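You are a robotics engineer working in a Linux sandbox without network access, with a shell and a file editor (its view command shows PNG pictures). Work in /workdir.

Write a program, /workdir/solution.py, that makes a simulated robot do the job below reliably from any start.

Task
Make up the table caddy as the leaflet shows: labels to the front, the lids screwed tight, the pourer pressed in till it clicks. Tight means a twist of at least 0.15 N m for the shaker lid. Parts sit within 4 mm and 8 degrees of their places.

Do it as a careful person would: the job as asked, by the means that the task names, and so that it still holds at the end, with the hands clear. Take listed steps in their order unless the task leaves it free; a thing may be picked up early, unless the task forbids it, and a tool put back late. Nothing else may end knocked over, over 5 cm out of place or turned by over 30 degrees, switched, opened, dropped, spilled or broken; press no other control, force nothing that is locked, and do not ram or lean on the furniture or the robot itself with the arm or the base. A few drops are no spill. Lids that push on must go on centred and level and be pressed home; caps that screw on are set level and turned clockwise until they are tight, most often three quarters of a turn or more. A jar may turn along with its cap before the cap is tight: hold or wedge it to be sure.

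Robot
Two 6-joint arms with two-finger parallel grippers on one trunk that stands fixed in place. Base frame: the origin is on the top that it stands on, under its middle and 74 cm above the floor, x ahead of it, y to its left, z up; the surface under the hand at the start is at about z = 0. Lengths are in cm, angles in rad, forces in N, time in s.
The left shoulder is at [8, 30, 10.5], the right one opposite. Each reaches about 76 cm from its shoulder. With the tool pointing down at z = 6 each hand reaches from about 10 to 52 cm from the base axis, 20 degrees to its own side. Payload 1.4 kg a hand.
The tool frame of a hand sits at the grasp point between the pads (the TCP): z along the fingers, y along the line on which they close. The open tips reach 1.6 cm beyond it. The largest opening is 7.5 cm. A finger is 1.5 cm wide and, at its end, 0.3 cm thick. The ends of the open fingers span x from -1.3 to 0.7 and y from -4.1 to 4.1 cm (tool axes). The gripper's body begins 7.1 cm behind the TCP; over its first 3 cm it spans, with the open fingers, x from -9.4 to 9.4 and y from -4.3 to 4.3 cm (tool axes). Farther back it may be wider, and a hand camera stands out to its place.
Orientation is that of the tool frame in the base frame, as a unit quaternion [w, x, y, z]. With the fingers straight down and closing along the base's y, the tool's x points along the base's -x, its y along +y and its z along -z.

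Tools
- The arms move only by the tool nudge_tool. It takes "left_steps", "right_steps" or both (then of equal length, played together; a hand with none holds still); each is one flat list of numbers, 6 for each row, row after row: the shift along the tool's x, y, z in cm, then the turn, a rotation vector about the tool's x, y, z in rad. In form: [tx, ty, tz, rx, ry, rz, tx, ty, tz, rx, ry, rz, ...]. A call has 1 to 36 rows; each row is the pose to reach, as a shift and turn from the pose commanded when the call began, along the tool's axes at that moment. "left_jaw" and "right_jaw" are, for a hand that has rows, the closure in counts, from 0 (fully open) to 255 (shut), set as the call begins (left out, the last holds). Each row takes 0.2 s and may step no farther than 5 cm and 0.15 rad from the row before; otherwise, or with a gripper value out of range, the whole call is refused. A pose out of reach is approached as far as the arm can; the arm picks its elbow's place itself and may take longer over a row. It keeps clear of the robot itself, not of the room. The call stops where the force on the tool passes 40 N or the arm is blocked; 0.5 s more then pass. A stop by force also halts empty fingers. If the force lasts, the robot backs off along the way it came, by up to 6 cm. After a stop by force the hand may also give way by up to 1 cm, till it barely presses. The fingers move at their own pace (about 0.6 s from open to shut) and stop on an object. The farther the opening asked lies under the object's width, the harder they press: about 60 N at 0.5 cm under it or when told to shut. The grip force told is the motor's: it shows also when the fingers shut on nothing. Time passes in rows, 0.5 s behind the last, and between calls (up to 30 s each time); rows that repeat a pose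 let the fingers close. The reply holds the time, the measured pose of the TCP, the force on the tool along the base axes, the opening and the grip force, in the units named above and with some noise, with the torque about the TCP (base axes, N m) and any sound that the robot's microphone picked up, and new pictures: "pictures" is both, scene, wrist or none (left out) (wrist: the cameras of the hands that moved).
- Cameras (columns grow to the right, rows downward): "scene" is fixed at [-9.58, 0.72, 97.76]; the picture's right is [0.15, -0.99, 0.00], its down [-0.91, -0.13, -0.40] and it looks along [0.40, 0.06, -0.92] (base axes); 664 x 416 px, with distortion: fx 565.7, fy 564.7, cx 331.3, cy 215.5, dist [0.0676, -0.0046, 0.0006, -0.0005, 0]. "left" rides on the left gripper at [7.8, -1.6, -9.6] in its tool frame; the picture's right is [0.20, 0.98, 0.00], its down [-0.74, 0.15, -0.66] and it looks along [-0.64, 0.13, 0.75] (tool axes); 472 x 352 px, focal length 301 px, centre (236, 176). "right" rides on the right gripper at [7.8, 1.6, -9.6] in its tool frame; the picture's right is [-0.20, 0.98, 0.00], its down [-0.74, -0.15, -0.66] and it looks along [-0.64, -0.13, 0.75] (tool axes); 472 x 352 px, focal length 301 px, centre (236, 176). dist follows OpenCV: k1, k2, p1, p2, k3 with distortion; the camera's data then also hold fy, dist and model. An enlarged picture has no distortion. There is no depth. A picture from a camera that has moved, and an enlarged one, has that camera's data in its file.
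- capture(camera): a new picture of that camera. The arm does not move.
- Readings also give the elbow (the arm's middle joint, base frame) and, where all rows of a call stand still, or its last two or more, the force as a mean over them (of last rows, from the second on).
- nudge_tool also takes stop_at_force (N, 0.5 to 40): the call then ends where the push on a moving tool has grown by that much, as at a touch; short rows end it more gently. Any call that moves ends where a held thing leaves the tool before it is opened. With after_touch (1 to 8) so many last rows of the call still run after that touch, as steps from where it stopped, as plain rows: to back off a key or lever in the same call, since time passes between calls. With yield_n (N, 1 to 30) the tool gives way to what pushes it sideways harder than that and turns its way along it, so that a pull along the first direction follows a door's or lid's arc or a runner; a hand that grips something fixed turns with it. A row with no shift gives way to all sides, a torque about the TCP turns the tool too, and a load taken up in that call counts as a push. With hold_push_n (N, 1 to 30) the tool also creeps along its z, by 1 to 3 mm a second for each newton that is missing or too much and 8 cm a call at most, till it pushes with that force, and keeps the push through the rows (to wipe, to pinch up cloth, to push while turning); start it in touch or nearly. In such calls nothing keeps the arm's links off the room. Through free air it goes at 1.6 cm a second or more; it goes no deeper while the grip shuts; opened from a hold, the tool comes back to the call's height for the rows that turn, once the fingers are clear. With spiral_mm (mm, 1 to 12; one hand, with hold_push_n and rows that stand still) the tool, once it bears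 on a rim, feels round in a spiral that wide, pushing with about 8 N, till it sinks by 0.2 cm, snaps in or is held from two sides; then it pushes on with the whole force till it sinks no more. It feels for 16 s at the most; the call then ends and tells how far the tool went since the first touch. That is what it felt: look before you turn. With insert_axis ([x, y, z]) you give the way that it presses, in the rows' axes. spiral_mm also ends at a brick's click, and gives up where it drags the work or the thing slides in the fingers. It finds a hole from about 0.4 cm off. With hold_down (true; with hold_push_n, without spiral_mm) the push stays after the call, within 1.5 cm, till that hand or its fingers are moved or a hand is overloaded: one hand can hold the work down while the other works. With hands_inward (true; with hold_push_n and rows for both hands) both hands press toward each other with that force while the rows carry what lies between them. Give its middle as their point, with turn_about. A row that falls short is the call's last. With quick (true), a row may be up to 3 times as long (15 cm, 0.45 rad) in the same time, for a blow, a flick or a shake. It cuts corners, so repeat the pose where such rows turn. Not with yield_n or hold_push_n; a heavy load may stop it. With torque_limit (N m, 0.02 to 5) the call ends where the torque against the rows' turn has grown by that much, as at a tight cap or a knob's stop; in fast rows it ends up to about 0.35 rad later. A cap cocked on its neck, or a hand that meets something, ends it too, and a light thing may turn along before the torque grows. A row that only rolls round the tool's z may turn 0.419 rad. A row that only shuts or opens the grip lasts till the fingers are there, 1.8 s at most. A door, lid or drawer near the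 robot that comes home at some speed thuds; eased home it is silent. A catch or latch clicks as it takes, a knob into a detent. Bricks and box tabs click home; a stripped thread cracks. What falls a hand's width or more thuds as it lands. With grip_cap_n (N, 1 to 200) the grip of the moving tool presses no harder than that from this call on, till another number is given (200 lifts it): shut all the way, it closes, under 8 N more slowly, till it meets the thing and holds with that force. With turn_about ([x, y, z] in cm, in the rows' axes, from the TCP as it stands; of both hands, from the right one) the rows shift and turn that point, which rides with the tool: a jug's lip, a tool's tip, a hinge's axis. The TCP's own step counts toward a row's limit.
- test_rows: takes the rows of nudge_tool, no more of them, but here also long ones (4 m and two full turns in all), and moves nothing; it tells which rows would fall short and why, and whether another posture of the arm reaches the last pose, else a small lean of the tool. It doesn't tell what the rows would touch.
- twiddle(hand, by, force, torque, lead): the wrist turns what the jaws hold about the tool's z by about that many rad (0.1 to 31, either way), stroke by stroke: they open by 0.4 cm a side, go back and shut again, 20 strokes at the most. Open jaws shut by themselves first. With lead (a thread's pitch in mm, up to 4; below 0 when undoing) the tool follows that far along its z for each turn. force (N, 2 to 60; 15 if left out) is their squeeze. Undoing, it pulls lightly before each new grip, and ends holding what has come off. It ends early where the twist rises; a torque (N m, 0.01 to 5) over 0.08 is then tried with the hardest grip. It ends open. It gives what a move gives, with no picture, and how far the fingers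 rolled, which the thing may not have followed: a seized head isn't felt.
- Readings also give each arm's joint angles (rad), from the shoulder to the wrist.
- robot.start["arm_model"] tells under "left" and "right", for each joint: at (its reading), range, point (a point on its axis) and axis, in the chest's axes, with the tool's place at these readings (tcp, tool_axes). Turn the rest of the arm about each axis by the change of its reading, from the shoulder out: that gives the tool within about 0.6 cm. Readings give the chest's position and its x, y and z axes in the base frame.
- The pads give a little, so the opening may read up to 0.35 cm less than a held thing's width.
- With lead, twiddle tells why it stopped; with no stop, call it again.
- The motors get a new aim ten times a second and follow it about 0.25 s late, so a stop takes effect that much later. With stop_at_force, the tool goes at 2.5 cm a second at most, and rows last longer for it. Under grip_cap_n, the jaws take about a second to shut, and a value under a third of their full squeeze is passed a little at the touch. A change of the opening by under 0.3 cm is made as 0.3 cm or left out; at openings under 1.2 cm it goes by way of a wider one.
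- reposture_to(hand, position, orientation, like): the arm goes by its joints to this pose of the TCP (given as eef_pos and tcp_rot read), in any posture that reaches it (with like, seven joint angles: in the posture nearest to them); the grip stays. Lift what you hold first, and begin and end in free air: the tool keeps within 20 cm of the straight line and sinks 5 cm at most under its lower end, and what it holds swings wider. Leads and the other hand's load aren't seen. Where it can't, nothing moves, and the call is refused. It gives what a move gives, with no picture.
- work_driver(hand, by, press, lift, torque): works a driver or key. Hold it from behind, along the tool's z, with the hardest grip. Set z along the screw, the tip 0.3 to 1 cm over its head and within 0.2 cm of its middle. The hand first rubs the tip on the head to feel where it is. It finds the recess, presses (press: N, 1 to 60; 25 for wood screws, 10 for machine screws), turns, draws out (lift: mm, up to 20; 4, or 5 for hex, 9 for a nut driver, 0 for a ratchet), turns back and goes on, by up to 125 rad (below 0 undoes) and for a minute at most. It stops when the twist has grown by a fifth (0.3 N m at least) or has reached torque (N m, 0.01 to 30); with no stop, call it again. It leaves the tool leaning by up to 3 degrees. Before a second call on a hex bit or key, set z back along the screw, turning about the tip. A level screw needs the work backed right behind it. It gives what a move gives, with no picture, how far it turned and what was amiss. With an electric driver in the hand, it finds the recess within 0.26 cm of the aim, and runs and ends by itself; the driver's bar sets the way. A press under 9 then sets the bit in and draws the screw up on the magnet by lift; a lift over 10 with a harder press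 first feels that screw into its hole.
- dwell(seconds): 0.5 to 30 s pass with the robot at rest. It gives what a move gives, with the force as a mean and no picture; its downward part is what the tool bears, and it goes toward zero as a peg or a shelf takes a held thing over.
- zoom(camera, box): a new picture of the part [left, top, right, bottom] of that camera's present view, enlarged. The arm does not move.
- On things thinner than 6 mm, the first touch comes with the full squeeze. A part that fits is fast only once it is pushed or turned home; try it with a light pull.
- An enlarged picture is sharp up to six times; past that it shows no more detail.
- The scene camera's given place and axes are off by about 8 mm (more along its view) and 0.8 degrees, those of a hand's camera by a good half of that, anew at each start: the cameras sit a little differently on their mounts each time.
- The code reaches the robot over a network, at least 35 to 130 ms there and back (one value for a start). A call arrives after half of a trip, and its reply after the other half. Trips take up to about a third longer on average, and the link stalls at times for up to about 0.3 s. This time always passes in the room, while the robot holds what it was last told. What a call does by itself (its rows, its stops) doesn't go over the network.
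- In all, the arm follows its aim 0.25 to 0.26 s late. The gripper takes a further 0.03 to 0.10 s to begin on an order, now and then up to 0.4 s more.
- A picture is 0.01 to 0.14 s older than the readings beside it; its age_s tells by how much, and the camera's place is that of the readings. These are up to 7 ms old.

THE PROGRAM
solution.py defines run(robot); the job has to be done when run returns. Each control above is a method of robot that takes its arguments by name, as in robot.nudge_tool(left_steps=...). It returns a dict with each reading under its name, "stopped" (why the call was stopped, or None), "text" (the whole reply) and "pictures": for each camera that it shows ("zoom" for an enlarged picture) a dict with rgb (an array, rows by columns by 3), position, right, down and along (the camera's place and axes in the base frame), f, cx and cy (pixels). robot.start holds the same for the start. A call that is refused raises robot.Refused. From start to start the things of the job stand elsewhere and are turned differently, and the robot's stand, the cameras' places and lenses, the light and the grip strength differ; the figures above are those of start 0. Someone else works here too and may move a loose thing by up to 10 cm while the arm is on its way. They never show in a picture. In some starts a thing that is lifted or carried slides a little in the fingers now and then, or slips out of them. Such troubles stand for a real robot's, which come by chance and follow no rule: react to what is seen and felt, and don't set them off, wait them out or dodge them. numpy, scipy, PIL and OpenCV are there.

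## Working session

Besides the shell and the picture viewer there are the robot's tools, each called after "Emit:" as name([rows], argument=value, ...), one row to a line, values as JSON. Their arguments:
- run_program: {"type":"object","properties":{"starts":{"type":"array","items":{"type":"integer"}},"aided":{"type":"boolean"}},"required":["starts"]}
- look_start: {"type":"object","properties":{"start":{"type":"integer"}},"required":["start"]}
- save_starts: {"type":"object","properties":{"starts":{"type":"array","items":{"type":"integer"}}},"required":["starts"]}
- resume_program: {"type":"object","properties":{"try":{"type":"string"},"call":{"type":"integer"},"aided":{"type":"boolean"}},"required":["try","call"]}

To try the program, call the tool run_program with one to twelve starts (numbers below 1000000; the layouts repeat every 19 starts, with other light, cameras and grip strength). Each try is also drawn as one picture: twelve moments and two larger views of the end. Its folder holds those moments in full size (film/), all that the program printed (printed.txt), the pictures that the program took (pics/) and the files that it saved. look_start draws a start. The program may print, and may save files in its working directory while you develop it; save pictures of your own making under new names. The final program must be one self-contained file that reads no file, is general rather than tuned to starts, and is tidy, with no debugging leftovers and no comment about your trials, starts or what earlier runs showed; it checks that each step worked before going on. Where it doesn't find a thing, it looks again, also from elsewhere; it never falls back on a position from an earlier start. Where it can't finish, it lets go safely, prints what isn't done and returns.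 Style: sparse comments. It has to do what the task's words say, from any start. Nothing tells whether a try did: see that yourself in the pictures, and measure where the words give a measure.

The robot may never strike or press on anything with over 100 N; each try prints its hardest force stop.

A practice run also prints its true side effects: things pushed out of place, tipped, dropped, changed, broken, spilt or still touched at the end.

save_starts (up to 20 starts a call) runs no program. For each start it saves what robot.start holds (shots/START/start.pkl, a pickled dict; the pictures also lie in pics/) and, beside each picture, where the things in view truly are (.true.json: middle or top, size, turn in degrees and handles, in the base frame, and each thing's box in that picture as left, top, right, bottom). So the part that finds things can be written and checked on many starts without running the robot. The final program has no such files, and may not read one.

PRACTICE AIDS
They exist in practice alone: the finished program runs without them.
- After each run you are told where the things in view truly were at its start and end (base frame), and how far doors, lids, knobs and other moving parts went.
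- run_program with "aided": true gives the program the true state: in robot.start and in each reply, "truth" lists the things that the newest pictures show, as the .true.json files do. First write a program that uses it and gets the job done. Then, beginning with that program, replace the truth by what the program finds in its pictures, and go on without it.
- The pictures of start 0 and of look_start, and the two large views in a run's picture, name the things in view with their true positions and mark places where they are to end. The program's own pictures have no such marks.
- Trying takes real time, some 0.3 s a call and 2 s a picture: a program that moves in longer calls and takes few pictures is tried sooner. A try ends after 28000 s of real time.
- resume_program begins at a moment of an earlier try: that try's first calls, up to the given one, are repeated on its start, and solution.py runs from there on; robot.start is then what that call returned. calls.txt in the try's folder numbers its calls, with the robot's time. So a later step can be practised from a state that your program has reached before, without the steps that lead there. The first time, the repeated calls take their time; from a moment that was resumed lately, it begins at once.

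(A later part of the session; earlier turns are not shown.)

Emit:
run_program(starts=[2012,2013,2014,2015,2016,2017,2018,2020,2024,2025,2026,2027])

```text
start 2012: the program ran to its end; ended at 1532 s after 699 calls; force stops 0; side effects: none; picture: runs/055_start2012/film.png
truly, at the start (base frame, cm): cheese shaker middle [46.9, 26.9, 4.9], turned 90.0 degrees; chilli shaker middle [41.3, 34.8, 4.9], turned -70.0 degrees; oregano shaker middle [46.2, -26.8, 4.9], turned 15.0 degrees; oil cruet middle [42.5, -37.7, 7.1], turned 98.0 degrees; table number sign middle [36.2, -30.0, 8.4], turned -90.0 degrees; shaker lid middle [28.6, 20.9, 1.7], turned -168.0 degrees; shaker lid middle [30.0, 30.3, 1.7], turned -89.0 degrees; shaker lid middle [28.7, -25.5, 1.7], turned -90.0 degrees; oil pourer middle [29.2, -31.6, 2.0], turned -123.0 degrees; sign rest middle [36.2, -30.0, 2.6], turned -90.0 degrees; grey parts board middle [36.7, -30.0, 1.1], turned -90.0 degrees; white parts board middle [36.1, 26.2, 0.4], turned -89.0 degrees; napkin middle [36.2, -57.1, 1.6], its own corners [[40.2, -60.3, 0.1], [35.0, -66.2, 1.6], [25.8, -54.1, 0.1], [46.0, -44.5, 0.1]], 34% lying open; table caddy middle [37.7, -2.0, 2.5], turned -90.0 degrees; caddy leaflet middle [62.4, 0.1, 13.3], turned -88.0 degrees
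truly, at the end (base frame, cm): cheese shaker middle [36.2, 9.8, 5.1], turned -90.0 degrees; chilli shaker middle [36.3, 1.9, 5.1], turned -92.0 degrees; oregano shaker middle [36.3, -6.0, 5.1], turned -91.0 degrees; oil cruet middle [36.2, -13.6, 7.3], turned -91.0 degrees; table number sign middle [41.2, -1.9, 8.1], turned -90.0 degrees; shaker lid middle [36.2, 9.8, 8.9], turned -39.0 degrees; shaker lid middle [36.3, -6.0, 8.9], turned -29.0 degrees; shaker lid middle [36.3, 1.9, 8.9], turned -17.0 degrees; oil pourer middle [36.2, -13.6, 15.4], turned 137.0 degrees; napkin middle [36.2, -57.1, 1.6], its own corners [[40.2, -60.3, 0.1], [35.0, -66.2, 1.6], [25.8, -54.1, 0.1], [46.0, -44.5, 0.1]], 34% lying open; sign rest middle [36.1, -30.0, 2.6], turned -90.0 degrees; grey parts board middle [36.7, -30.0, 1.1], turned -90.0 degrees; white parts board middle [36.1, 26.2, 0.4], turned -89.0 degrees
the caddy is made up

start 2013: the program ran to its end; ended at 1686 s after 737 calls; force stops 0; side effects: none; picture: runs/055_start2013/film.png
truly, at the start (base frame, cm): cheese shaker middle [48.5, 27.8, 4.9], turned -111.0 degrees; chilli shaker middle [40.8, 46.5, 4.7], turned -42.0 degrees; oregano shaker middle [42.2, -13.5, 4.9], turned 33.0 degrees; oil cruet middle [57.1, -23.2, 3.0], turned 89.0 degrees; table number sign middle [34.6, -20.2, 8.4], turned -88.0 degrees; shaker lid middle [30.2, 31.4, 1.7], turned -88.0 degrees; shaker lid middle [31.5, 43.5, 1.7], turned -147.0 degrees; shaker lid middle [27.0, -16.0, 1.7], turned -88.0 degrees; oil pourer middle [26.5, -23.1, 2.0], turned -80.0 degrees; sign rest middle [34.6, -20.2, 2.6], turned -88.0 degrees; grey parts board middle [35.1, -20.2, 1.1], turned -88.0 degrees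; white parts board middle [36.0, 35.9, 0.4], turned -88.0 degrees; napkin middle [36.2, -47.1, 1.6], its own corners [[40.2, -50.3, 0.1], [35.0, -56.2, 1.6], [25.8, -44.1, 0.1], [46.0, -34.5, 0.1]], 34% lying open; table caddy middle [37.7, 8.0, 2.5], turned -90.0 degrees; caddy leaflet middle [63.2, 8.0, 13.3], turned -90.0 degrees
truly, at the end (base frame, cm): chilli shaker middle [36.2, 11.8, 5.1], turned -90.0 degrees; oregano shaker middle [36.2, 4.2, 5.1], turned -90.0 degrees; oil cruet middle [36.3, -3.7, 7.3], turned -90.0 degrees; table number sign middle [41.3, 7.9, 8.1], turned -90.0 degrees; shaker lid middle [36.2, 19.6, 8.9], turned 48.0 degrees; shaker lid middle [36.2, 4.2, 8.9], turned -141.0 degrees; shaker lid middle [36.2, 11.8, 8.9], turned 74.0 degrees; oil pourer middle [36.3, -3.7, 15.4], turned -155.0 degrees; napkin middle [36.2, -47.1, 1.6], its own corners [[40.2, -50.3, 0.1], [35.0, -56.2, 1.6], [25.8, -44.1, 0.1], [46.0, -34.5, 0.1]], 34% lying open; white parts board middle [36.0, 35.9, 0.4], turned -88.0 degrees; sign rest middle [34.5, -20.2, 2.6], turned -88.0 degrees; grey parts board middle [35.2, -20.2, 1.1], turned -88.0 degrees
setback: the oil could not be lifted: stopped in row 8 (left hand): the held thing left the tool; the commanded pose is now the measured one
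the caddy is made up

start 2014: the program ran to its end; ended at 1474 s after 643 calls; force stops 0; side effects: none; picture: runs/055_start2014/film.png
truly, at the start (base frame, cm): cheese shaker middle [36.9, 29.6, 4.9], turned 37.0 degrees; chilli shaker middle [18.9, 28.4, 4.9], turned -161.0 degrees; oregano shaker middle [36.6, -16.8, 4.9], turned 167.0 degrees; oil cruet middle [44.6, -26.4, 7.1], turned 28.0 degrees; table number sign middle [31.5, -25.0, 8.4], turned -90.0 degrees; shaker lid middle [24.0, 21.4, 1.6], turned 1.0 degrees; shaker lid middle [25.7, 35.2, 1.7], turned -90.0 degrees; shaker lid middle [23.7, -20.5, 1.7], turned -90.0 degrees; oil pourer middle [24.2, -29.5, 4.1], turned -90.0 degrees; white parts board middle [31.7, 31.0, 0.4], turned -90.0 degrees; sign rest middle [31.2, -25.0, 2.6], turned -90.0 degrees; grey parts board middle [31.7, -25.0, 1.1], turned -90.0 degrees; caddy leaflet middle [57.2, 15.5, 13.3], turned -91.0 degrees; napkin middle [31.2, -52.1, 1.6], its own corners [[35.2, -55.3, 0.1], [30.0, -61.2, 1.6], [20.8, -49.1, 0.1], [41.0, -39.5, 0.1]], 34% lying open; table caddy middle [32.7, 3.0, 2.5], turned -90.0 degrees
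truly, at the end (base frame, cm): cheese shaker middle [31.4, 14.6, 5.1], turned -90.0 degrees; chilli shaker middle [31.3, 6.8, 5.1], turned -91.0 degrees; oregano shaker middle [31.2, -0.8, 5.1], turned -90.0 degrees; oil cruet middle [31.3, -8.8, 7.3], turned -91.0 degrees; table number sign middle [36.5, 2.9, 8.1], turned -90.0 degrees; shaker lid middle [31.4, 14.6, 8.9], turned 22.0 degrees; shaker lid middle [31.2, -0.8, 8.9], turned -38.0 degrees; shaker lid middle [31.3, 6.8, 8.9], turned 44.0 degrees; oil pourer middle [31.3, -8.8, 15.4], turned -136.0 degrees; napkin middle [31.2, -52.1, 1.6], its own corners [[35.2, -55.3, 0.1], [30.0, -61.2, 1.6], [20.8, -49.1, 0.1], [41.0, -39.5, 0.1]], 34% lying open; white parts board middle [31.7, 31.0, 0.4], turned -90.0 degrees; sign rest middle [31.1, -25.0, 2.6], turned -90.0 degrees; grey parts board middle [31.7, -25.0, 1.1], turned -90.0 degrees
the caddy is made up

start 2015: the program ran to its end; ended at 1697 s after 807 calls; force stops 0; side effects: none; picture: runs/055_start2015/film.png
truly, at the start (base frame, cm): cheese shaker middle [26.4, 19.4, 4.9], turned -176.0 degrees; chilli shaker middle [39.9, 33.1, 4.9], turned -164.0 degrees; oregano shaker middle [46.9, -24.6, 4.9], turned -38.0 degrees; oil cruet middle [57.9, -28.6, 2.3], turned -117.0 degrees; table number sign middle [36.0, -29.7, 8.4], turned -90.0 degrees; shaker lid middle [34.1, 22.0, 1.7], turned -6.0 degrees; shaker lid middle [32.1, 34.2, 1.7], turned -148.0 degrees; shaker lid middle [28.5, -25.2, 1.7], turned -90.0 degrees; oil pourer middle [29.0, -34.2, 4.1], turned -90.0 degrees; sign rest middle [36.0, -29.7, 2.6], turned -90.0 degrees; white parts board middle [37.3, 27.8, 0.4], turned -82.0 degrees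; grey parts board middle [36.5, -29.8, 1.1], turned -90.0 degrees; napkin middle [36.2, -57.1, 1.6], its own corners [[40.2, -60.3, 0.1], [35.0, -66.2, 1.6], [25.8, -54.1, 0.1], [46.0, -44.5, 0.1]], 34% lying open; table caddy middle [37.7, -2.0, 2.5], turned -90.0 degrees; caddy leaflet middle [63.2, -2.0, 13.3], turned -90.0 degrees
truly, at the end (base frame, cm): cheese shaker middle [36.3, 9.8, 5.1], turned -91.0 degrees; chilli shaker middle [36.4, 1.9, 5.1], turned -91.0 degrees; oregano shaker middle [36.4, -6.0, 5.1], turned -91.0 degrees; oil cruet middle [36.2, -13.8, 7.3], turned -90.0 degrees; table number sign middle [41.4, -2.0, 8.1], turned -90.0 degrees; shaker lid middle [36.3, 9.8, 8.9], turned 67.0 degrees; shaker lid middle [36.4, -6.0, 8.9], turned 165.0 degrees; shaker lid middle [36.4, 1.9, 8.9], turned -18.0 degrees; oil pourer middle [36.2, -13.8, 15.4], turned -15.0 degrees; napkin middle [36.2, -57.1, 1.6], its own corners [[40.2, -60.3, 0.1], [35.0, -66.2, 1.6], [25.8, -54.1, 0.1], [46.0, -44.5, 0.1]], 34% lying open; sign rest middle [35.9, -29.7, 2.6], turned -90.0 degrees; grey parts board middle [36.5, -29.8, 1.1], turned -90.0 degrees; white parts board middle [37.3, 27.8, 0.4], turned -82.0 degrees
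setback: the lid could not be brought over its place
setback: the oil could not be lifted: stopped in row 10 (right hand): the held thing left the tool; the commanded pose is now the measured one
the caddy is made up

start 2016: the program ran to its end; ended at 1657 s after 731 calls; force stops 0; side effects: none; picture: runs/055_start2016/film.png
truly, at the start (base frame, cm): cheese shaker middle [37.6, 54.3, 4.9], turned -8.0 degrees; chilli shaker middle [46.7, 45.5, 4.9], turned -147.0 degrees; oregano shaker middle [42.6, -2.7, 4.9], turned -22.0 degrees; oil cruet middle [43.3, -16.9, 7.1], turned 156.0 degrees; table number sign middle [33.7, -10.0, 8.4], turned -88.0 degrees; shaker lid middle [31.8, 38.8, 1.7], turned -123.0 degrees; shaker lid middle [30.7, 50.2, 1.7], turned -90.0 degrees; shaker lid middle [26.1, -5.8, 1.7], turned -88.0 degrees; oil pourer middle [26.9, -14.8, 4.1], turned -88.0 degrees; napkin middle [36.2, -37.1, 1.6], its own corners [[40.2, -40.3, 0.1], [35.0, -46.2, 1.6], [25.8, -34.1, 0.1], [46.0, -24.5, 0.1]], 34% lying open; sign rest middle [33.7, -10.0, 2.6], turned -88.0 degrees; grey parts board middle [34.2, -10.0, 1.1], turned -88.0 degrees; white parts board middle [36.7, 46.0, 0.4], turned -90.0 degrees
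truly, at the end (base frame, cm): cheese shaker middle [36.3, 29.8, 5.1], turned -91.0 degrees; chilli shaker middle [36.2, 22.0, 5.1], turned -91.0 degrees; oregano shaker middle [36.2, 14.2, 5.1], turned -90.0 degrees; oil cruet middle [36.4, 6.2, 7.3], turned -90.0 degrees; table number sign middle [41.3, 18.0, 8.1], turned -90.0 degrees; shaker lid middle [36.3, 29.8, 8.9], turned -15.0 degrees; shaker lid middle [36.2, 22.0, 8.9], turned -56.0 degrees; shaker lid middle [36.2, 14.2, 8.9], turned 161.0 degrees; oil pourer middle [36.4, 6.2, 15.4], turned -12.0 degrees; napkin middle [36.2, -37.1, 1.6], its own corners [[40.2, -40.3, 0.1], [35.0, -46.2, 1.6], [25.8, -34.1, 0.1], [46.0, -24.5, 0.1]], 34% lying open; white parts board middle [36.7, 46.0, 0.4], turned -90.0 degrees; table caddy middle [37.7, 18.0, 2.5], turned -90.0 degrees
the caddy is made up

start 2017: the program ran to its end; ended at 1681 s after 718 calls; force stops 0; side effects: none; picture: runs/055_start2017/film.png
truly, at the start (base frame, cm): cheese shaker middle [34.8, 29.0, 4.9], turned -148.0 degrees; chilli shaker middle [32.6, 36.9, 4.9], turned -71.0 degrees; oregano shaker middle [31.7, -27.8, 4.9], turned 75.0 degrees; oil cruet middle [41.6, -38.6, 2.3], turned -1.0 degrees; table number sign middle [31.2, -20.0, 8.4], turned -90.0 degrees; shaker lid middle [23.9, 33.6, 1.7], turned -124.0 degrees; shaker lid middle [25.7, 40.2, 1.7], turned -90.0 degrees; shaker lid middle [23.7, -15.5, 1.7], turned -90.0 degrees; oil pourer middle [24.2, -24.5, 4.1], turned -90.0 degrees; white parts board middle [31.7, 36.0, 0.4], turned -90.0 degrees; sign rest middle [31.2, -20.0, 2.6], turned -90.0 degrees; grey parts board middle [31.7, -20.0, 1.1], turned -90.0 degrees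; napkin middle [31.2, -47.1, 1.6], its own corners [[35.2, -50.3, 0.1], [30.0, -56.2, 1.6], [20.8, -44.1, 0.1], [41.0, -34.5, 0.0]], 34% lying open; table caddy middle [32.7, 8.0, 2.5], turned -90.0 degrees; caddy leaflet middle [56.7, 4.6, 13.3], turned -90.0 degrees
truly, at the end (base frame, cm): cheese shaker middle [31.3, 19.7, 5.1], turned -91.0 degrees; chilli shaker middle [31.2, 11.8, 5.1], turned -90.0 degrees; oregano shaker middle [31.2, 4.2, 5.1], turned -90.0 degrees; oil cruet middle [31.3, -3.6, 7.3], turned -90.0 degrees; table number sign middle [36.2, 8.0, 8.1], turned -91.0 degrees; shaker lid middle [31.3, 19.7, 8.9], turned 33.0 degrees; shaker lid middle [31.2, 4.2, 8.9], turned -30.0 degrees; shaker lid middle [31.2, 11.8, 8.9], turned 70.0 degrees; oil pourer middle [31.3, -3.6, 15.4], turned 14.0 degrees; napkin middle [31.3, -46.9, 1.5], its own corners [[35.2, -50.3, 0.1], [30.1, -56.2, 1.7], [20.8, -44.1, 0.1], [41.0, -34.4, 0.1]], 36% lying open; white parts board middle [31.7, 36.0, 0.4], turned -90.0 degrees; sign rest middle [31.1, -20.1, 2.6], turned -90.0 degrees; grey parts board middle [31.7, -20.0, 1.1], turned -90.0 degrees
setback: the lid is no longer where it was
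the caddy is made up

start 2018: the program ran to its end; ended at 1544 s after 704 calls; force stops 0; side effects: none; picture: runs/055_start2018/film.png
truly, at the start (base frame, cm): cheese shaker middle [41.0, 29.7, 4.9], turned 96.0 degrees; chilli shaker middle [34.8, 38.8, 4.9], turned 16.0 degrees; oregano shaker middle [36.4, -26.6, 4.9], turned 52.0 degrees; oil cruet middle [27.9, -13.6, 7.1], turned 173.0 degrees; table number sign middle [28.8, -20.8, 8.4], turned -93.0 degrees; shaker lid middle [26.0, 29.9, 1.7], turned 25.0 degrees; shaker lid middle [25.7, 40.2, 1.7], turned -90.0 degrees; shaker lid middle [19.8, -17.3, 1.7], turned -165.0 degrees; oil pourer middle [21.5, -24.9, 4.1], turned -94.0 degrees; sign rest middle [28.8, -20.8, 2.6], turned -93.0 degrees; white parts board middle [31.7, 36.0, 0.4], turned -90.0 degrees; grey parts board middle [29.3, -20.9, 1.1], turned -94.0 degrees; table caddy middle [32.7, 8.0, 2.5], turned -90.0 degrees; napkin middle [31.2, -47.1, 1.6], its own corners [[35.2, -50.3, 0.1], [30.0, -56.2, 1.6], [20.8, -44.1, 0.1], [41.0, -34.5, 0.1]], 34% lying open; caddy leaflet middle [55.9, 3.1, 13.3], turned -86.0 degrees
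truly, at the end (base frame, cm): cheese shaker middle [31.3, 19.7, 5.1], turned -90.0 degrees; chilli shaker middle [31.2, 11.9, 5.1], turned -92.0 degrees; oregano shaker middle [31.2, 4.2, 5.1], turned -90.0 degrees; oil cruet middle [31.4, -3.6, 7.3], turned -90.0 degrees; table number sign middle [36.4, 8.0, 8.1], turned -90.0 degrees; shaker lid middle [31.3, 19.7, 8.9], turned 15.0 degrees; shaker lid middle [31.2, 11.9, 8.9], turned 45.0 degrees; shaker lid middle [31.2, 4.2, 8.9], turned -45.0 degrees; oil pourer middle [31.4, -3.6, 15.4], turned 11.0 degrees; napkin middle [31.2, -47.1, 1.6], its own corners [[35.2, -50.3, 0.1], [30.0, -56.2, 1.6], [20.8, -44.1, 0.1], [41.0, -34.5, 0.1]], 34% lying open; white parts board middle [31.7, 36.0, 0.4], turned -90.0 degrees; sign rest middle [28.3, -20.7, 2.6], turned -94.0 degrees; grey parts board middle [29.2, -20.9, 1.1], turned -94.0 degrees
setback: the chilli is no longer where it was
setback: out of the left arm's reach
the caddy is made up

start 2020: the program ran to its end; ended at 2407 s after 1182 calls; force stops 0; side effects: none; picture: runs/055_start2020/film.png
truly, at the start (base frame, cm): cheese shaker middle [42.7, 20.1, 4.9], turned -135.0 degrees; chilli shaker middle [32.4, 24.4, 4.9], turned 120.0 degrees; oregano shaker middle [50.9, -28.1, 2.3], turned 12.0 degrees; oil cruet middle [42.3, -46.7, 2.3], turned -159.0 degrees; table number sign middle [31.1, -29.4, 8.4], turned -82.0 degrees; shaker lid middle [25.7, 21.8, 1.7], turned -90.0 degrees; shaker lid middle [27.2, 33.8, 1.7], turned -75.0 degrees; shaker lid middle [22.9, -25.4, 1.7], turned -86.0 degrees; oil pourer middle [24.1, -34.4, 4.1], turned -86.0 degrees; sign rest middle [30.8, -29.5, 2.6], turned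 -82.0 degrees; white parts board middle [31.7, 26.0, 0.4], turned -90.0 degrees; grey parts board middle [31.2, -29.3, 1.1], turned -86.0 degrees; table caddy middle [32.7, -2.0, 2.5], turned -90.0 degrees; napkin middle [31.2, -57.1, 1.6], its own corners [[35.2, -60.3, 0.1], [30.0, -66.2, 1.7], [20.8, -54.1, 0.1], [41.0, -44.4, 0.0]], 34% lying open; caddy leaflet middle [58.2, -2.0, 13.3], turned -90.0 degrees
truly, at the end (base frame, cm): cheese shaker middle [31.2, 9.8, 5.1], turned -90.0 degrees; chilli shaker middle [31.3, 1.8, 5.1], turned -91.0 degrees; oregano shaker middle [31.2, -5.8, 5.1], turned -91.0 degrees; oil cruet middle [31.1, -13.6, 7.3], turned -90.0 degrees; table number sign middle [36.1, -1.9, 8.1], turned -90.0 degrees; shaker lid middle [31.2, 9.8, 8.9], turned -92.0 degrees; shaker lid middle [31.2, -5.8, 8.9], turned -139.0 degrees; shaker lid middle [31.3, 1.8, 8.9], turned -6.0 degrees; oil pourer middle [31.1, -13.6, 15.4], turned 19.0 degrees; napkin middle [31.2, -57.1, 1.6], its own corners [[35.2, -60.3, 0.1], [30.0, -66.2, 1.7], [20.8, -54.1, 0.1], [41.0, -44.4, 0.1]], 34% lying open; sign rest middle [30.7, -29.5, 2.6], turned -83.0 degrees; grey parts board middle [31.2, -29.3, 1.1], turned -86.0 degrees; white parts board middle [31.7, 26.0, 0.4], turned -90.0 degrees
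setback: the right arm was stopped on its way: stopped in row 5 (right hand): the held thing left the tool; the commanded pose is now the measured one
setback: the oregano could not be brought over its place
setback: the right arm was stopped on its way: stopped in row 10 (right hand): the held thing left the tool; the commanded pose is now the measured one
the caddy is made up

start 2024: the program ran to its end; ended at 1392 s after 614 calls; force stops 0; side effects: none; picture: runs/055_start2024/film.png
truly, at the start (base frame, cm): cheese shaker middle [37.8, 25.3, 4.9], turned 87.0 degrees; chilli shaker middle [42.2, 46.1, 2.3], turned 29.0 degrees; oregano shaker middle [45.7, -24.4, 4.9], turned 177.0 degrees; oil cruet middle [38.7, -32.4, 7.1], turned 136.0 degrees; table number sign middle [32.9, -24.8, 8.4], turned -85.0 degrees; shaker lid middle [29.0, 24.4, 1.7], turned -173.0 degrees; shaker lid middle [31.0, 31.2, 1.7], turned 14.0 degrees; oil pourer middle [26.4, -30.0, 4.1], turned -85.0 degrees; white parts board middle [36.7, 31.0, 0.4], turned -90.0 degrees; sign rest middle [32.9, -24.8, 2.6], turned -85.0 degrees; grey parts board middle [33.4, -24.8, 1.1], turned -85.0 degrees; table caddy middle [37.7, 3.0, 2.5], turned -90.0 degrees; caddy leaflet middle [62.0, 8.7, 13.3], turned -89.0 degrees; napkin middle [36.2, -52.1, 1.6], its own corners [[40.2, -55.3, 0.1], [35.0, -61.2, 1.6], [25.8, -49.1, 0.1], [46.0, -39.5, 0.1]], 34% lying open
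truly, at the end (base frame, cm): cheese shaker middle [36.2, 14.6, 5.1], turned -90.0 degrees; chilli shaker middle [36.2, 6.8, 5.1], turned -90.0 degrees; oregano shaker middle [36.4, -1.0, 5.1], turned -91.0 degrees; oil cruet middle [36.4, -8.8, 7.3], turned -91.0 degrees; table number sign middle [41.4, 2.9, 8.1], turned -90.0 degrees; shaker lid middle [36.2, 14.6, 8.9], turned -89.0 degrees; shaker lid middle [36.2, 6.8, 8.9], turned 89.0 degrees; shaker lid middle [36.4, -1.0, 8.9], turned -104.0 degrees; oil pourer middle [36.4, -8.8, 15.4], turned 34.0 degrees; napkin middle [36.2, -52.1, 1.6], its own corners [[40.2, -55.3, 0.1], [35.0, -61.2, 1.6], [25.8, -49.1, 0.1], [46.0, -39.5, 0.1]], 34% lying open; white parts board middle [36.7, 31.0, 0.4], turned -90.0 degrees; grey parts board middle [33.4, -24.8, 1.1], turned -85.0 degrees
the caddy is made up

start 2025: the program ran to its end; ended at 1552 s after 689 calls; force stops 0; side effects: none; picture: runs/055_start2025/film.png
truly, at the start (base frame, cm): cheese shaker middle [41.2, 22.3, 4.9], turned -177.0 degrees; chilli shaker middle [40.1, 36.4, 4.7], turned 141.0 degrees; oregano shaker middle [46.3, -23.0, 4.9], turned -22.0 degrees; oil cruet middle [36.1, -50.0, 2.4], turned -77.0 degrees; table number sign middle [35.7, -30.1, 8.4], turned -88.0 degrees; shaker lid middle [31.8, 21.5, 1.7], turned -123.0 degrees; shaker lid middle [30.7, 30.2, 1.7], turned -90.0 degrees; shaker lid middle [28.1, -25.9, 1.7], turned -88.0 degrees; oil pourer middle [28.9, -34.8, 4.1], turned -88.0 degrees; sign rest middle [35.7, -30.1, 2.6], turned -88.0 degrees; white parts board middle [36.7, 26.0, 0.4], turned -90.0 degrees; grey parts board middle [36.2, -30.0, 1.1], turned -88.0 degrees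; table caddy middle [37.7, -2.0, 2.5], turned -90.0 degrees; napkin middle [36.1, -57.5, 1.4], its own corners [[40.2, -60.4, 0.1], [35.0, -66.6, 1.7], [25.7, -54.1, 0.1], [46.0, -44.4, 0.1]], 35% lying open; caddy leaflet middle [62.2, -4.9, 13.3], turned -90.0 degrees
truly, at the end (base frame, cm): cheese shaker middle [36.3, 9.8, 5.1], turned -90.0 degrees; chilli shaker middle [36.2, 1.9, 5.1], turned -91.0 degrees; oregano shaker middle [36.4, -6.0, 5.1], turned -90.0 degrees; oil cruet middle [36.2, -13.7, 7.3], turned -89.0 degrees; table number sign middle [41.2, -2.0, 8.1], turned -90.0 degrees; shaker lid middle [36.3, 9.8, 8.9], turned -30.0 degrees; shaker lid middle [36.2, 1.9, 8.9], turned -40.0 degrees; shaker lid middle [36.4, -6.0, 8.9], turned 19.0 degrees; oil pourer middle [36.2, -13.7, 15.4], turned 1.0 degrees; napkin middle [36.1, -57.5, 1.5], its own corners [[40.2, -60.4, 0.1], [35.0, -66.6, 1.7], [25.7, -54.1, 0.1], [46.0, -44.4, 0.1]], 35% lying open; sign rest middle [35.6, -30.1, 2.6], turned -88.0 degrees; grey parts board middle [36.2, -30.0, 1.1], turned -88.0 degrees; white parts board middle [36.7, 26.0, 0.4], turned -90.0 degrees
the caddy is made up

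start 2026: the program ran to its end; ended at 1563 s after 711 calls; force stops 0; side effects: none; picture: runs/055_start2026/film.png
truly, at the start (base frame, cm): cheese shaker middle [56.3, 39.5, 2.3], turned -92.0 degrees; chilli shaker middle [41.8, 34.1, 4.9], turned -47.0 degrees; oregano shaker middle [45.3, -22.2, 4.9], turned 85.0 degrees; oil cruet middle [56.8, -31.0, 3.0], turned -90.0 degrees; table number sign middle [35.7, -24.0, 8.4], turned -93.0 degrees; shaker lid middle [30.7, 26.8, 1.7], turned -90.0 degrees; shaker lid middle [30.7, 35.2, 1.7], turned -90.0 degrees; shaker lid middle [29.2, -20.9, 1.7], turned -99.0 degrees; oil pourer middle [28.5, -28.1, 4.1], turned -93.0 degrees; white parts board middle [36.7, 31.0, 0.4], turned -90.0 degrees; sign rest middle [35.7, -24.0, 2.6], turned -93.0 degrees; grey parts board middle [36.2, -24.0, 1.1], turned -93.0 degrees; napkin middle [36.2, -52.1, 1.6], its own corners [[40.2, -55.3, 0.1], [35.0, -61.2, 1.6], [25.8, -49.1, 0.1], [46.0, -39.5, 0.1]], 34% lying open; table caddy middle [37.7, 3.0, 2.5], turned -90.0 degrees; caddy leaflet middle [61.5, 5.8, 13.3], turned -90.0 degrees
truly, at the end (base frame, cm): cheese shaker middle [36.4, 14.6, 5.1], turned -90.0 degrees; chilli shaker middle [36.2, 7.0, 5.1], turned -90.0 degrees; oregano shaker middle [36.2, -0.9, 5.1], turned -91.0 degrees; oil cruet middle [36.3, -8.8, 7.3], turned -90.0 degrees; table number sign middle [41.5, 3.0, 8.1], turned -90.0 degrees; shaker lid middle [36.4, 14.6, 8.9], turned -6.0 degrees; shaker lid middle [36.2, 7.0, 8.9], turned -39.0 degrees; shaker lid middle [36.2, -0.9, 8.9], turned -68.0 degrees; napkin middle [36.2, -52.1, 1.6], its own corners [[40.2, -55.3, 0.1], [35.0, -61.2, 1.6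], [25.8, -49.1, 0.1], [46.0, -39.5, 0.1]], 34% lying open; white parts board middle [36.7, 31.0, 0.4], turned -90.0 degrees; sign rest middle [35.7, -24.0, 2.6], turned -93.0 degrees; grey parts board middle [36.2, -24.0, 1.1], turned -93.0 degrees
the caddy is made up

start 2027: the program ran to its end; ended at 1688 s after 774 calls; force stops 0; side effects: none; picture: runs/055_start2027/film.png
truly, at the start (base frame, cm): cheese shaker middle [47.4, 42.0, 4.9], turned -7.0 degrees; chilli shaker middle [43.3, 54.9, 4.9], turned -113.0 degrees; oregano shaker middle [49.6, 2.1, 2.3], turned -89.0 degrees; oil cruet middle [30.7, -18.8, 7.1], turned -10.0 degrees; table number sign middle [32.6, -10.4, 8.4], turned -98.0 degrees; shaker lid middle [30.7, 41.8, 1.7], turned -90.0 degrees; shaker lid middle [30.7, 50.2, 1.7], turned -90.0 degrees; shaker lid middle [26.6, -4.4, 1.7], turned 116.0 degrees; oil pourer middle [23.4, -12.4, 2.0], turned -21.0 degrees; napkin middle [36.2, -37.1, 1.6], its own corners [[40.2, -40.3, 0.1], [35.0, -46.2, 1.6], [25.8, -34.1, 0.1], [46.0, -24.5, 0.1]], 34% lying open; white parts board middle [36.7, 46.0, 0.4], turned -90.0 degrees; sign rest middle [32.6, -10.4, 2.6], turned -98.0 degrees; grey parts board middle [33.1, -10.4, 1.1], turned -98.0 degrees; table caddy middle [37.7, 18.0, 2.5], turned -90.0 degrees
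truly, at the end (base frame, cm): cheese shaker middle [36.4, 29.6, 5.1], turned -91.0 degrees; chilli shaker middle [36.4, 21.8, 5.1], turned -90.0 degrees; oregano shaker middle [36.3, 14.0, 5.1], turned -89.0 degrees; oil cruet middle [36.4, 6.2, 7.3], turned -90.0 degrees; table number sign middle [41.3, 17.9, 8.1], turned -89.0 degrees; shaker lid middle [36.4, 29.6, 8.9], turned 5.0 degrees; shaker lid middle [36.3, 14.0, 8.9], turned -19.0 degrees; shaker lid middle [36.4, 21.8, 8.9], turned 19.0 degrees; oil pourer middle [36.4, 6.2, 15.4], turned -147.0 degrees; napkin middle [36.2, -37.1, 1.6], its own corners [[40.2, -40.3, 0.1], [35.0, -46.2, 1.6], [25.8, -34.1, 0.1], [46.0, -24.5, 0.1]], 34% lying open; white parts board middle [36.7, 46.0, 0.4], turned -90.0 degrees; table caddy middle [37.7, 18.0, 2.5], turned -90.0 degrees
the caddy is made up
```

```bash
cd /workdir; for s in 2013 2026; do ls runs/055_start$s/pics | grep zoom.png | sort -n | sed 's/_zoom.png//' | tr '\n' ' '; echo; done; ls runs/055_start2020/pics | grep png | sort -n | sed 's/.png//' | tr '\n' ' ' | cut -c1-3000
```

```text
099 101 136 138 140 143 182 184 188 190 192 214 217 251 254 256 258 327 329 333 335 413 416 418 420 491 494 496 498 528 530 562 564 566 593 596 630 632 634 636 662 664 698 701 730 733 736 738 760 785 791 793 
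078 080 083 085 089 091 115 117 151 153 203 205 207 209 250 252 255 257 260 285 288 326 329 332 334 406 408 410 412 482 484 487 489 574 577 580 583 612 614 653 656 659 661 702 704 706 708 730 751 756 762 765 
000_left 000_right 000_scene 010_left 011_left 015_left 017_left 020_left 022_left 025_left 028_left 032_left 034_left 037_left 039_left 042_left 044_left 049_right 053_right 055_right 058_right 060_right 064_right 067_right 071_right 073_right 076_right 078_right 081_zoom 083_zoom 086_right 088_right 091_right 093_right 097_left 099_left 101_left 104_left 106_zoom 108_zoom 112_left 121_left 123_left 138_zoom 140_zoom 143_zoom 145_zoom 147_zoom 151_left 160_left 163_left 174_zoom 177_zoom 179_zoom 184_left 186_left 188_left 190_left 193_zoom 196_zoom 199_zoom 203_left 209_left 211_left 232_zoom 236_zoom 239_zoom 241_zoom 244_zoom 246_zoom 249_right 260_right 267_right 269_right 271_right 275_right 277_zoom 279_zoom 283_right 285_zoom 287_zoom 290_right 301_right 303_right 313_zoom 315_zoom 319_right 325_right 327_right 330_right 333_right 369_right 374_right 415_right 420_right 457_right 461_right 502_right 505_right 541_right 545_right 548_right 568_right 570_zoom 572_zoom 574_zoom 576_zoom 580_zoom 582_zoom 584_zoom 586_zoom 589_zoom 591_zoom 593_zoom 595_zoom 597_zoom 600_zoom 602_zoom 604_zoom 607_right 614_right 621_right 624_right 626_right 628_right 631_right 633_zoom 635_zoom 639_left 651_left 654_left 657_left 666_zoom 668_zoom 672_right 681_right 684_right 686_right 705_zoom 708_zoom 710_zoom 712_zoom 716_left 726_left 728_left 733_left 787_zoom 789_zoom 792_zoom 794_zoom 797_right 803_right 805_right 809_right 864_zoom 867_zoom 870_zoom 873_zoom 876_left 883_left 885_left 947_zoom 949_zoom 952_zoom 954_zoom 957_right 968_right 971_right 976_right 986_zoom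 988_zoom 992_left 1002_left 1004_left 1007_left 1016_zoom 1018_zoom 1021_left 1029_left 1031_left 1034_left 1074_zoom 1077_zoom 1080_zoom 1082_zoom 1085_right 1095_right 1097_right 1100_right 1121_zoom 1123_zoom 1126_zoom 1128_zoom 1131_right 1138_right 1140_right 1142_zoom 1162_zoom 1167_zoom 1173_zoom 1176_zoom 1179_left 1188_zoom 1193_zoom 1200_zoom 1203_zoom 1206_left 1216_zoom 1221_zoom 1226_zoom 1231_zoom 1241_zoom 1244_zoom 
```

View /workdir/runs/055_start2020/film.png

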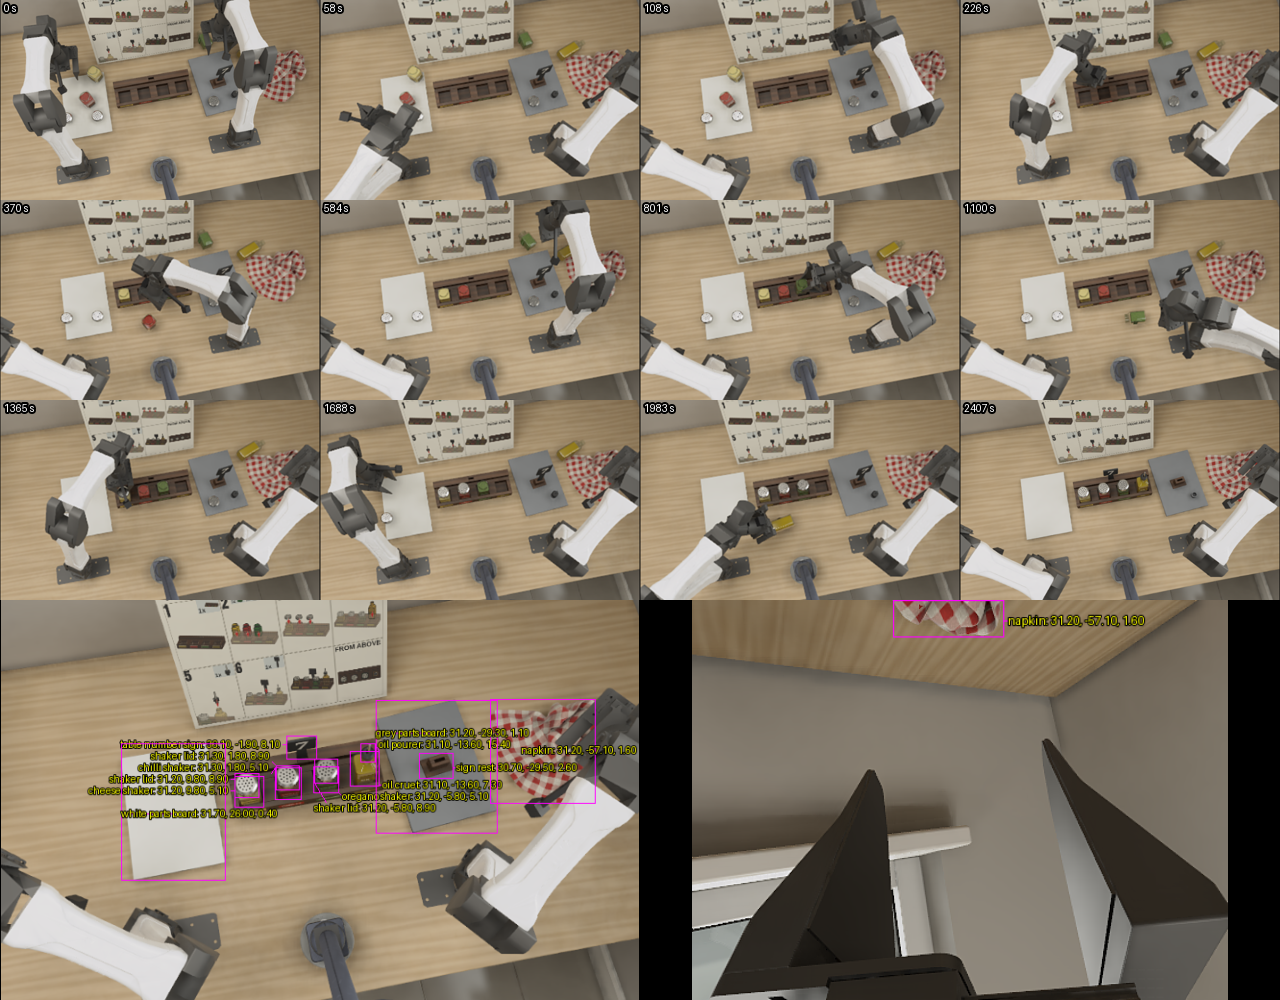

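```bash
cd /workdir && python - <<'EOF'
import glob,os,cv2,numpy as np
ims=[]
for s,ns in ((2013,(214,217,413,416)),(2026,(702,704,)),(2020,(313,315,319,325,327,330,333,369,374,415,420,541,545,548))):
    for n in ns:
        f=glob.glob(f'runs/055_start{s}/pics/{n:03d}_*.png')[0]
        im=cv2.resize(cv2.imread(f),(330,246)); cv2.putText(im,f'{s} {n}',(4,16),0,.5,(255,0,0),2); ims.append(im)
cv2.imwrite('v/a.png',np.vstack([np.hstack(ims[i:i+4]) for i in range(0,20,4)]))
EOF
```

```text
(no output)
```

View /workdir/v/a.png

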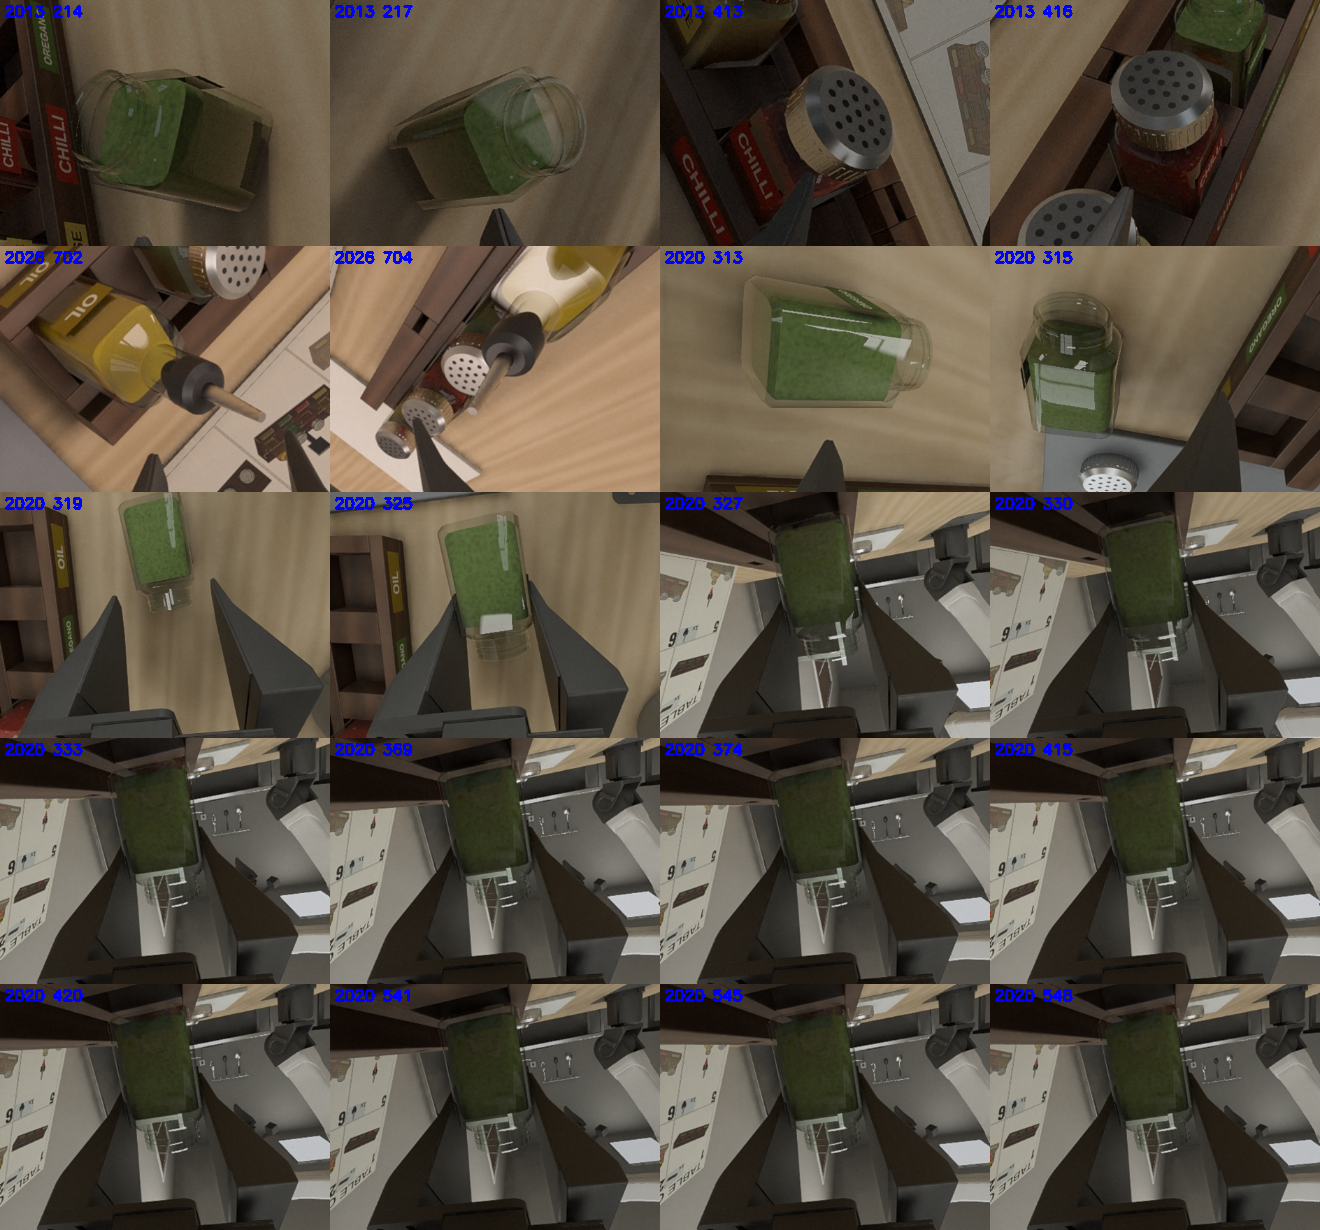

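```bash
cd /workdir && python - <<'EOF'
import glob,os,cv2,numpy as np
ims=[]
for n in (136,138,327,329):
    im=cv2.resize(cv2.imread(f'runs/055_start2013/pics/{n}_zoom.png'),(330,246)); im=np.uint8(np.clip(im*1.6,0,255)); cv2.putText(im,f'2013 {n}',(4,16),0,.5,(255,0,0),2); ims.append(im)
cv2.imwrite('v/a.png',np.hstack(ims))
EOF
md5sum solution.py dev/final_v3.py runs/055_start2020/solution.py; grep -c "left the tool" runs/05[45]_start*/printed.txt | grep -v ":0"; grep -H "setback" runs/05[45]_start*/printed.txt | grep -v "left the tool"
```

```text
7a650968a02c6c94b19db54472c6a717  solution.py
7a650968a02c6c94b19db54472c6a717  dev/final_v3.py
7a650968a02c6c94b19db54472c6a717  runs/055_start2020/solution.py
runs/054_start2003/printed.txt:1
runs/054_start2005/printed.txt:1
runs/054_start2006/printed.txt:1
runs/055_start2013/printed.txt:1
runs/055_start2015/printed.txt:1
runs/055_start2020/printed.txt:2
runs/054_start2001/printed.txt:setback: the chilli is no longer where it was
runs/055_start2015/printed.txt:setback: the lid could not be brought over its place
runs/055_start2017/printed.txt:setback: the lid is no longer where it was
runs/055_start2018/printed.txt:setback: the chilli is no longer where it was
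runs/055_start2018/printed.txt:setback: out of the left arm's reach
runs/055_start2020/printed.txt:setback: the oregano could not be brought over its place
```

View /workdir/v/a.png

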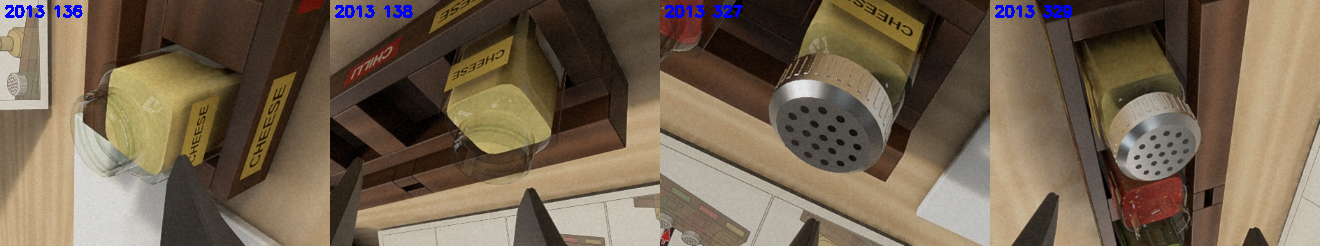

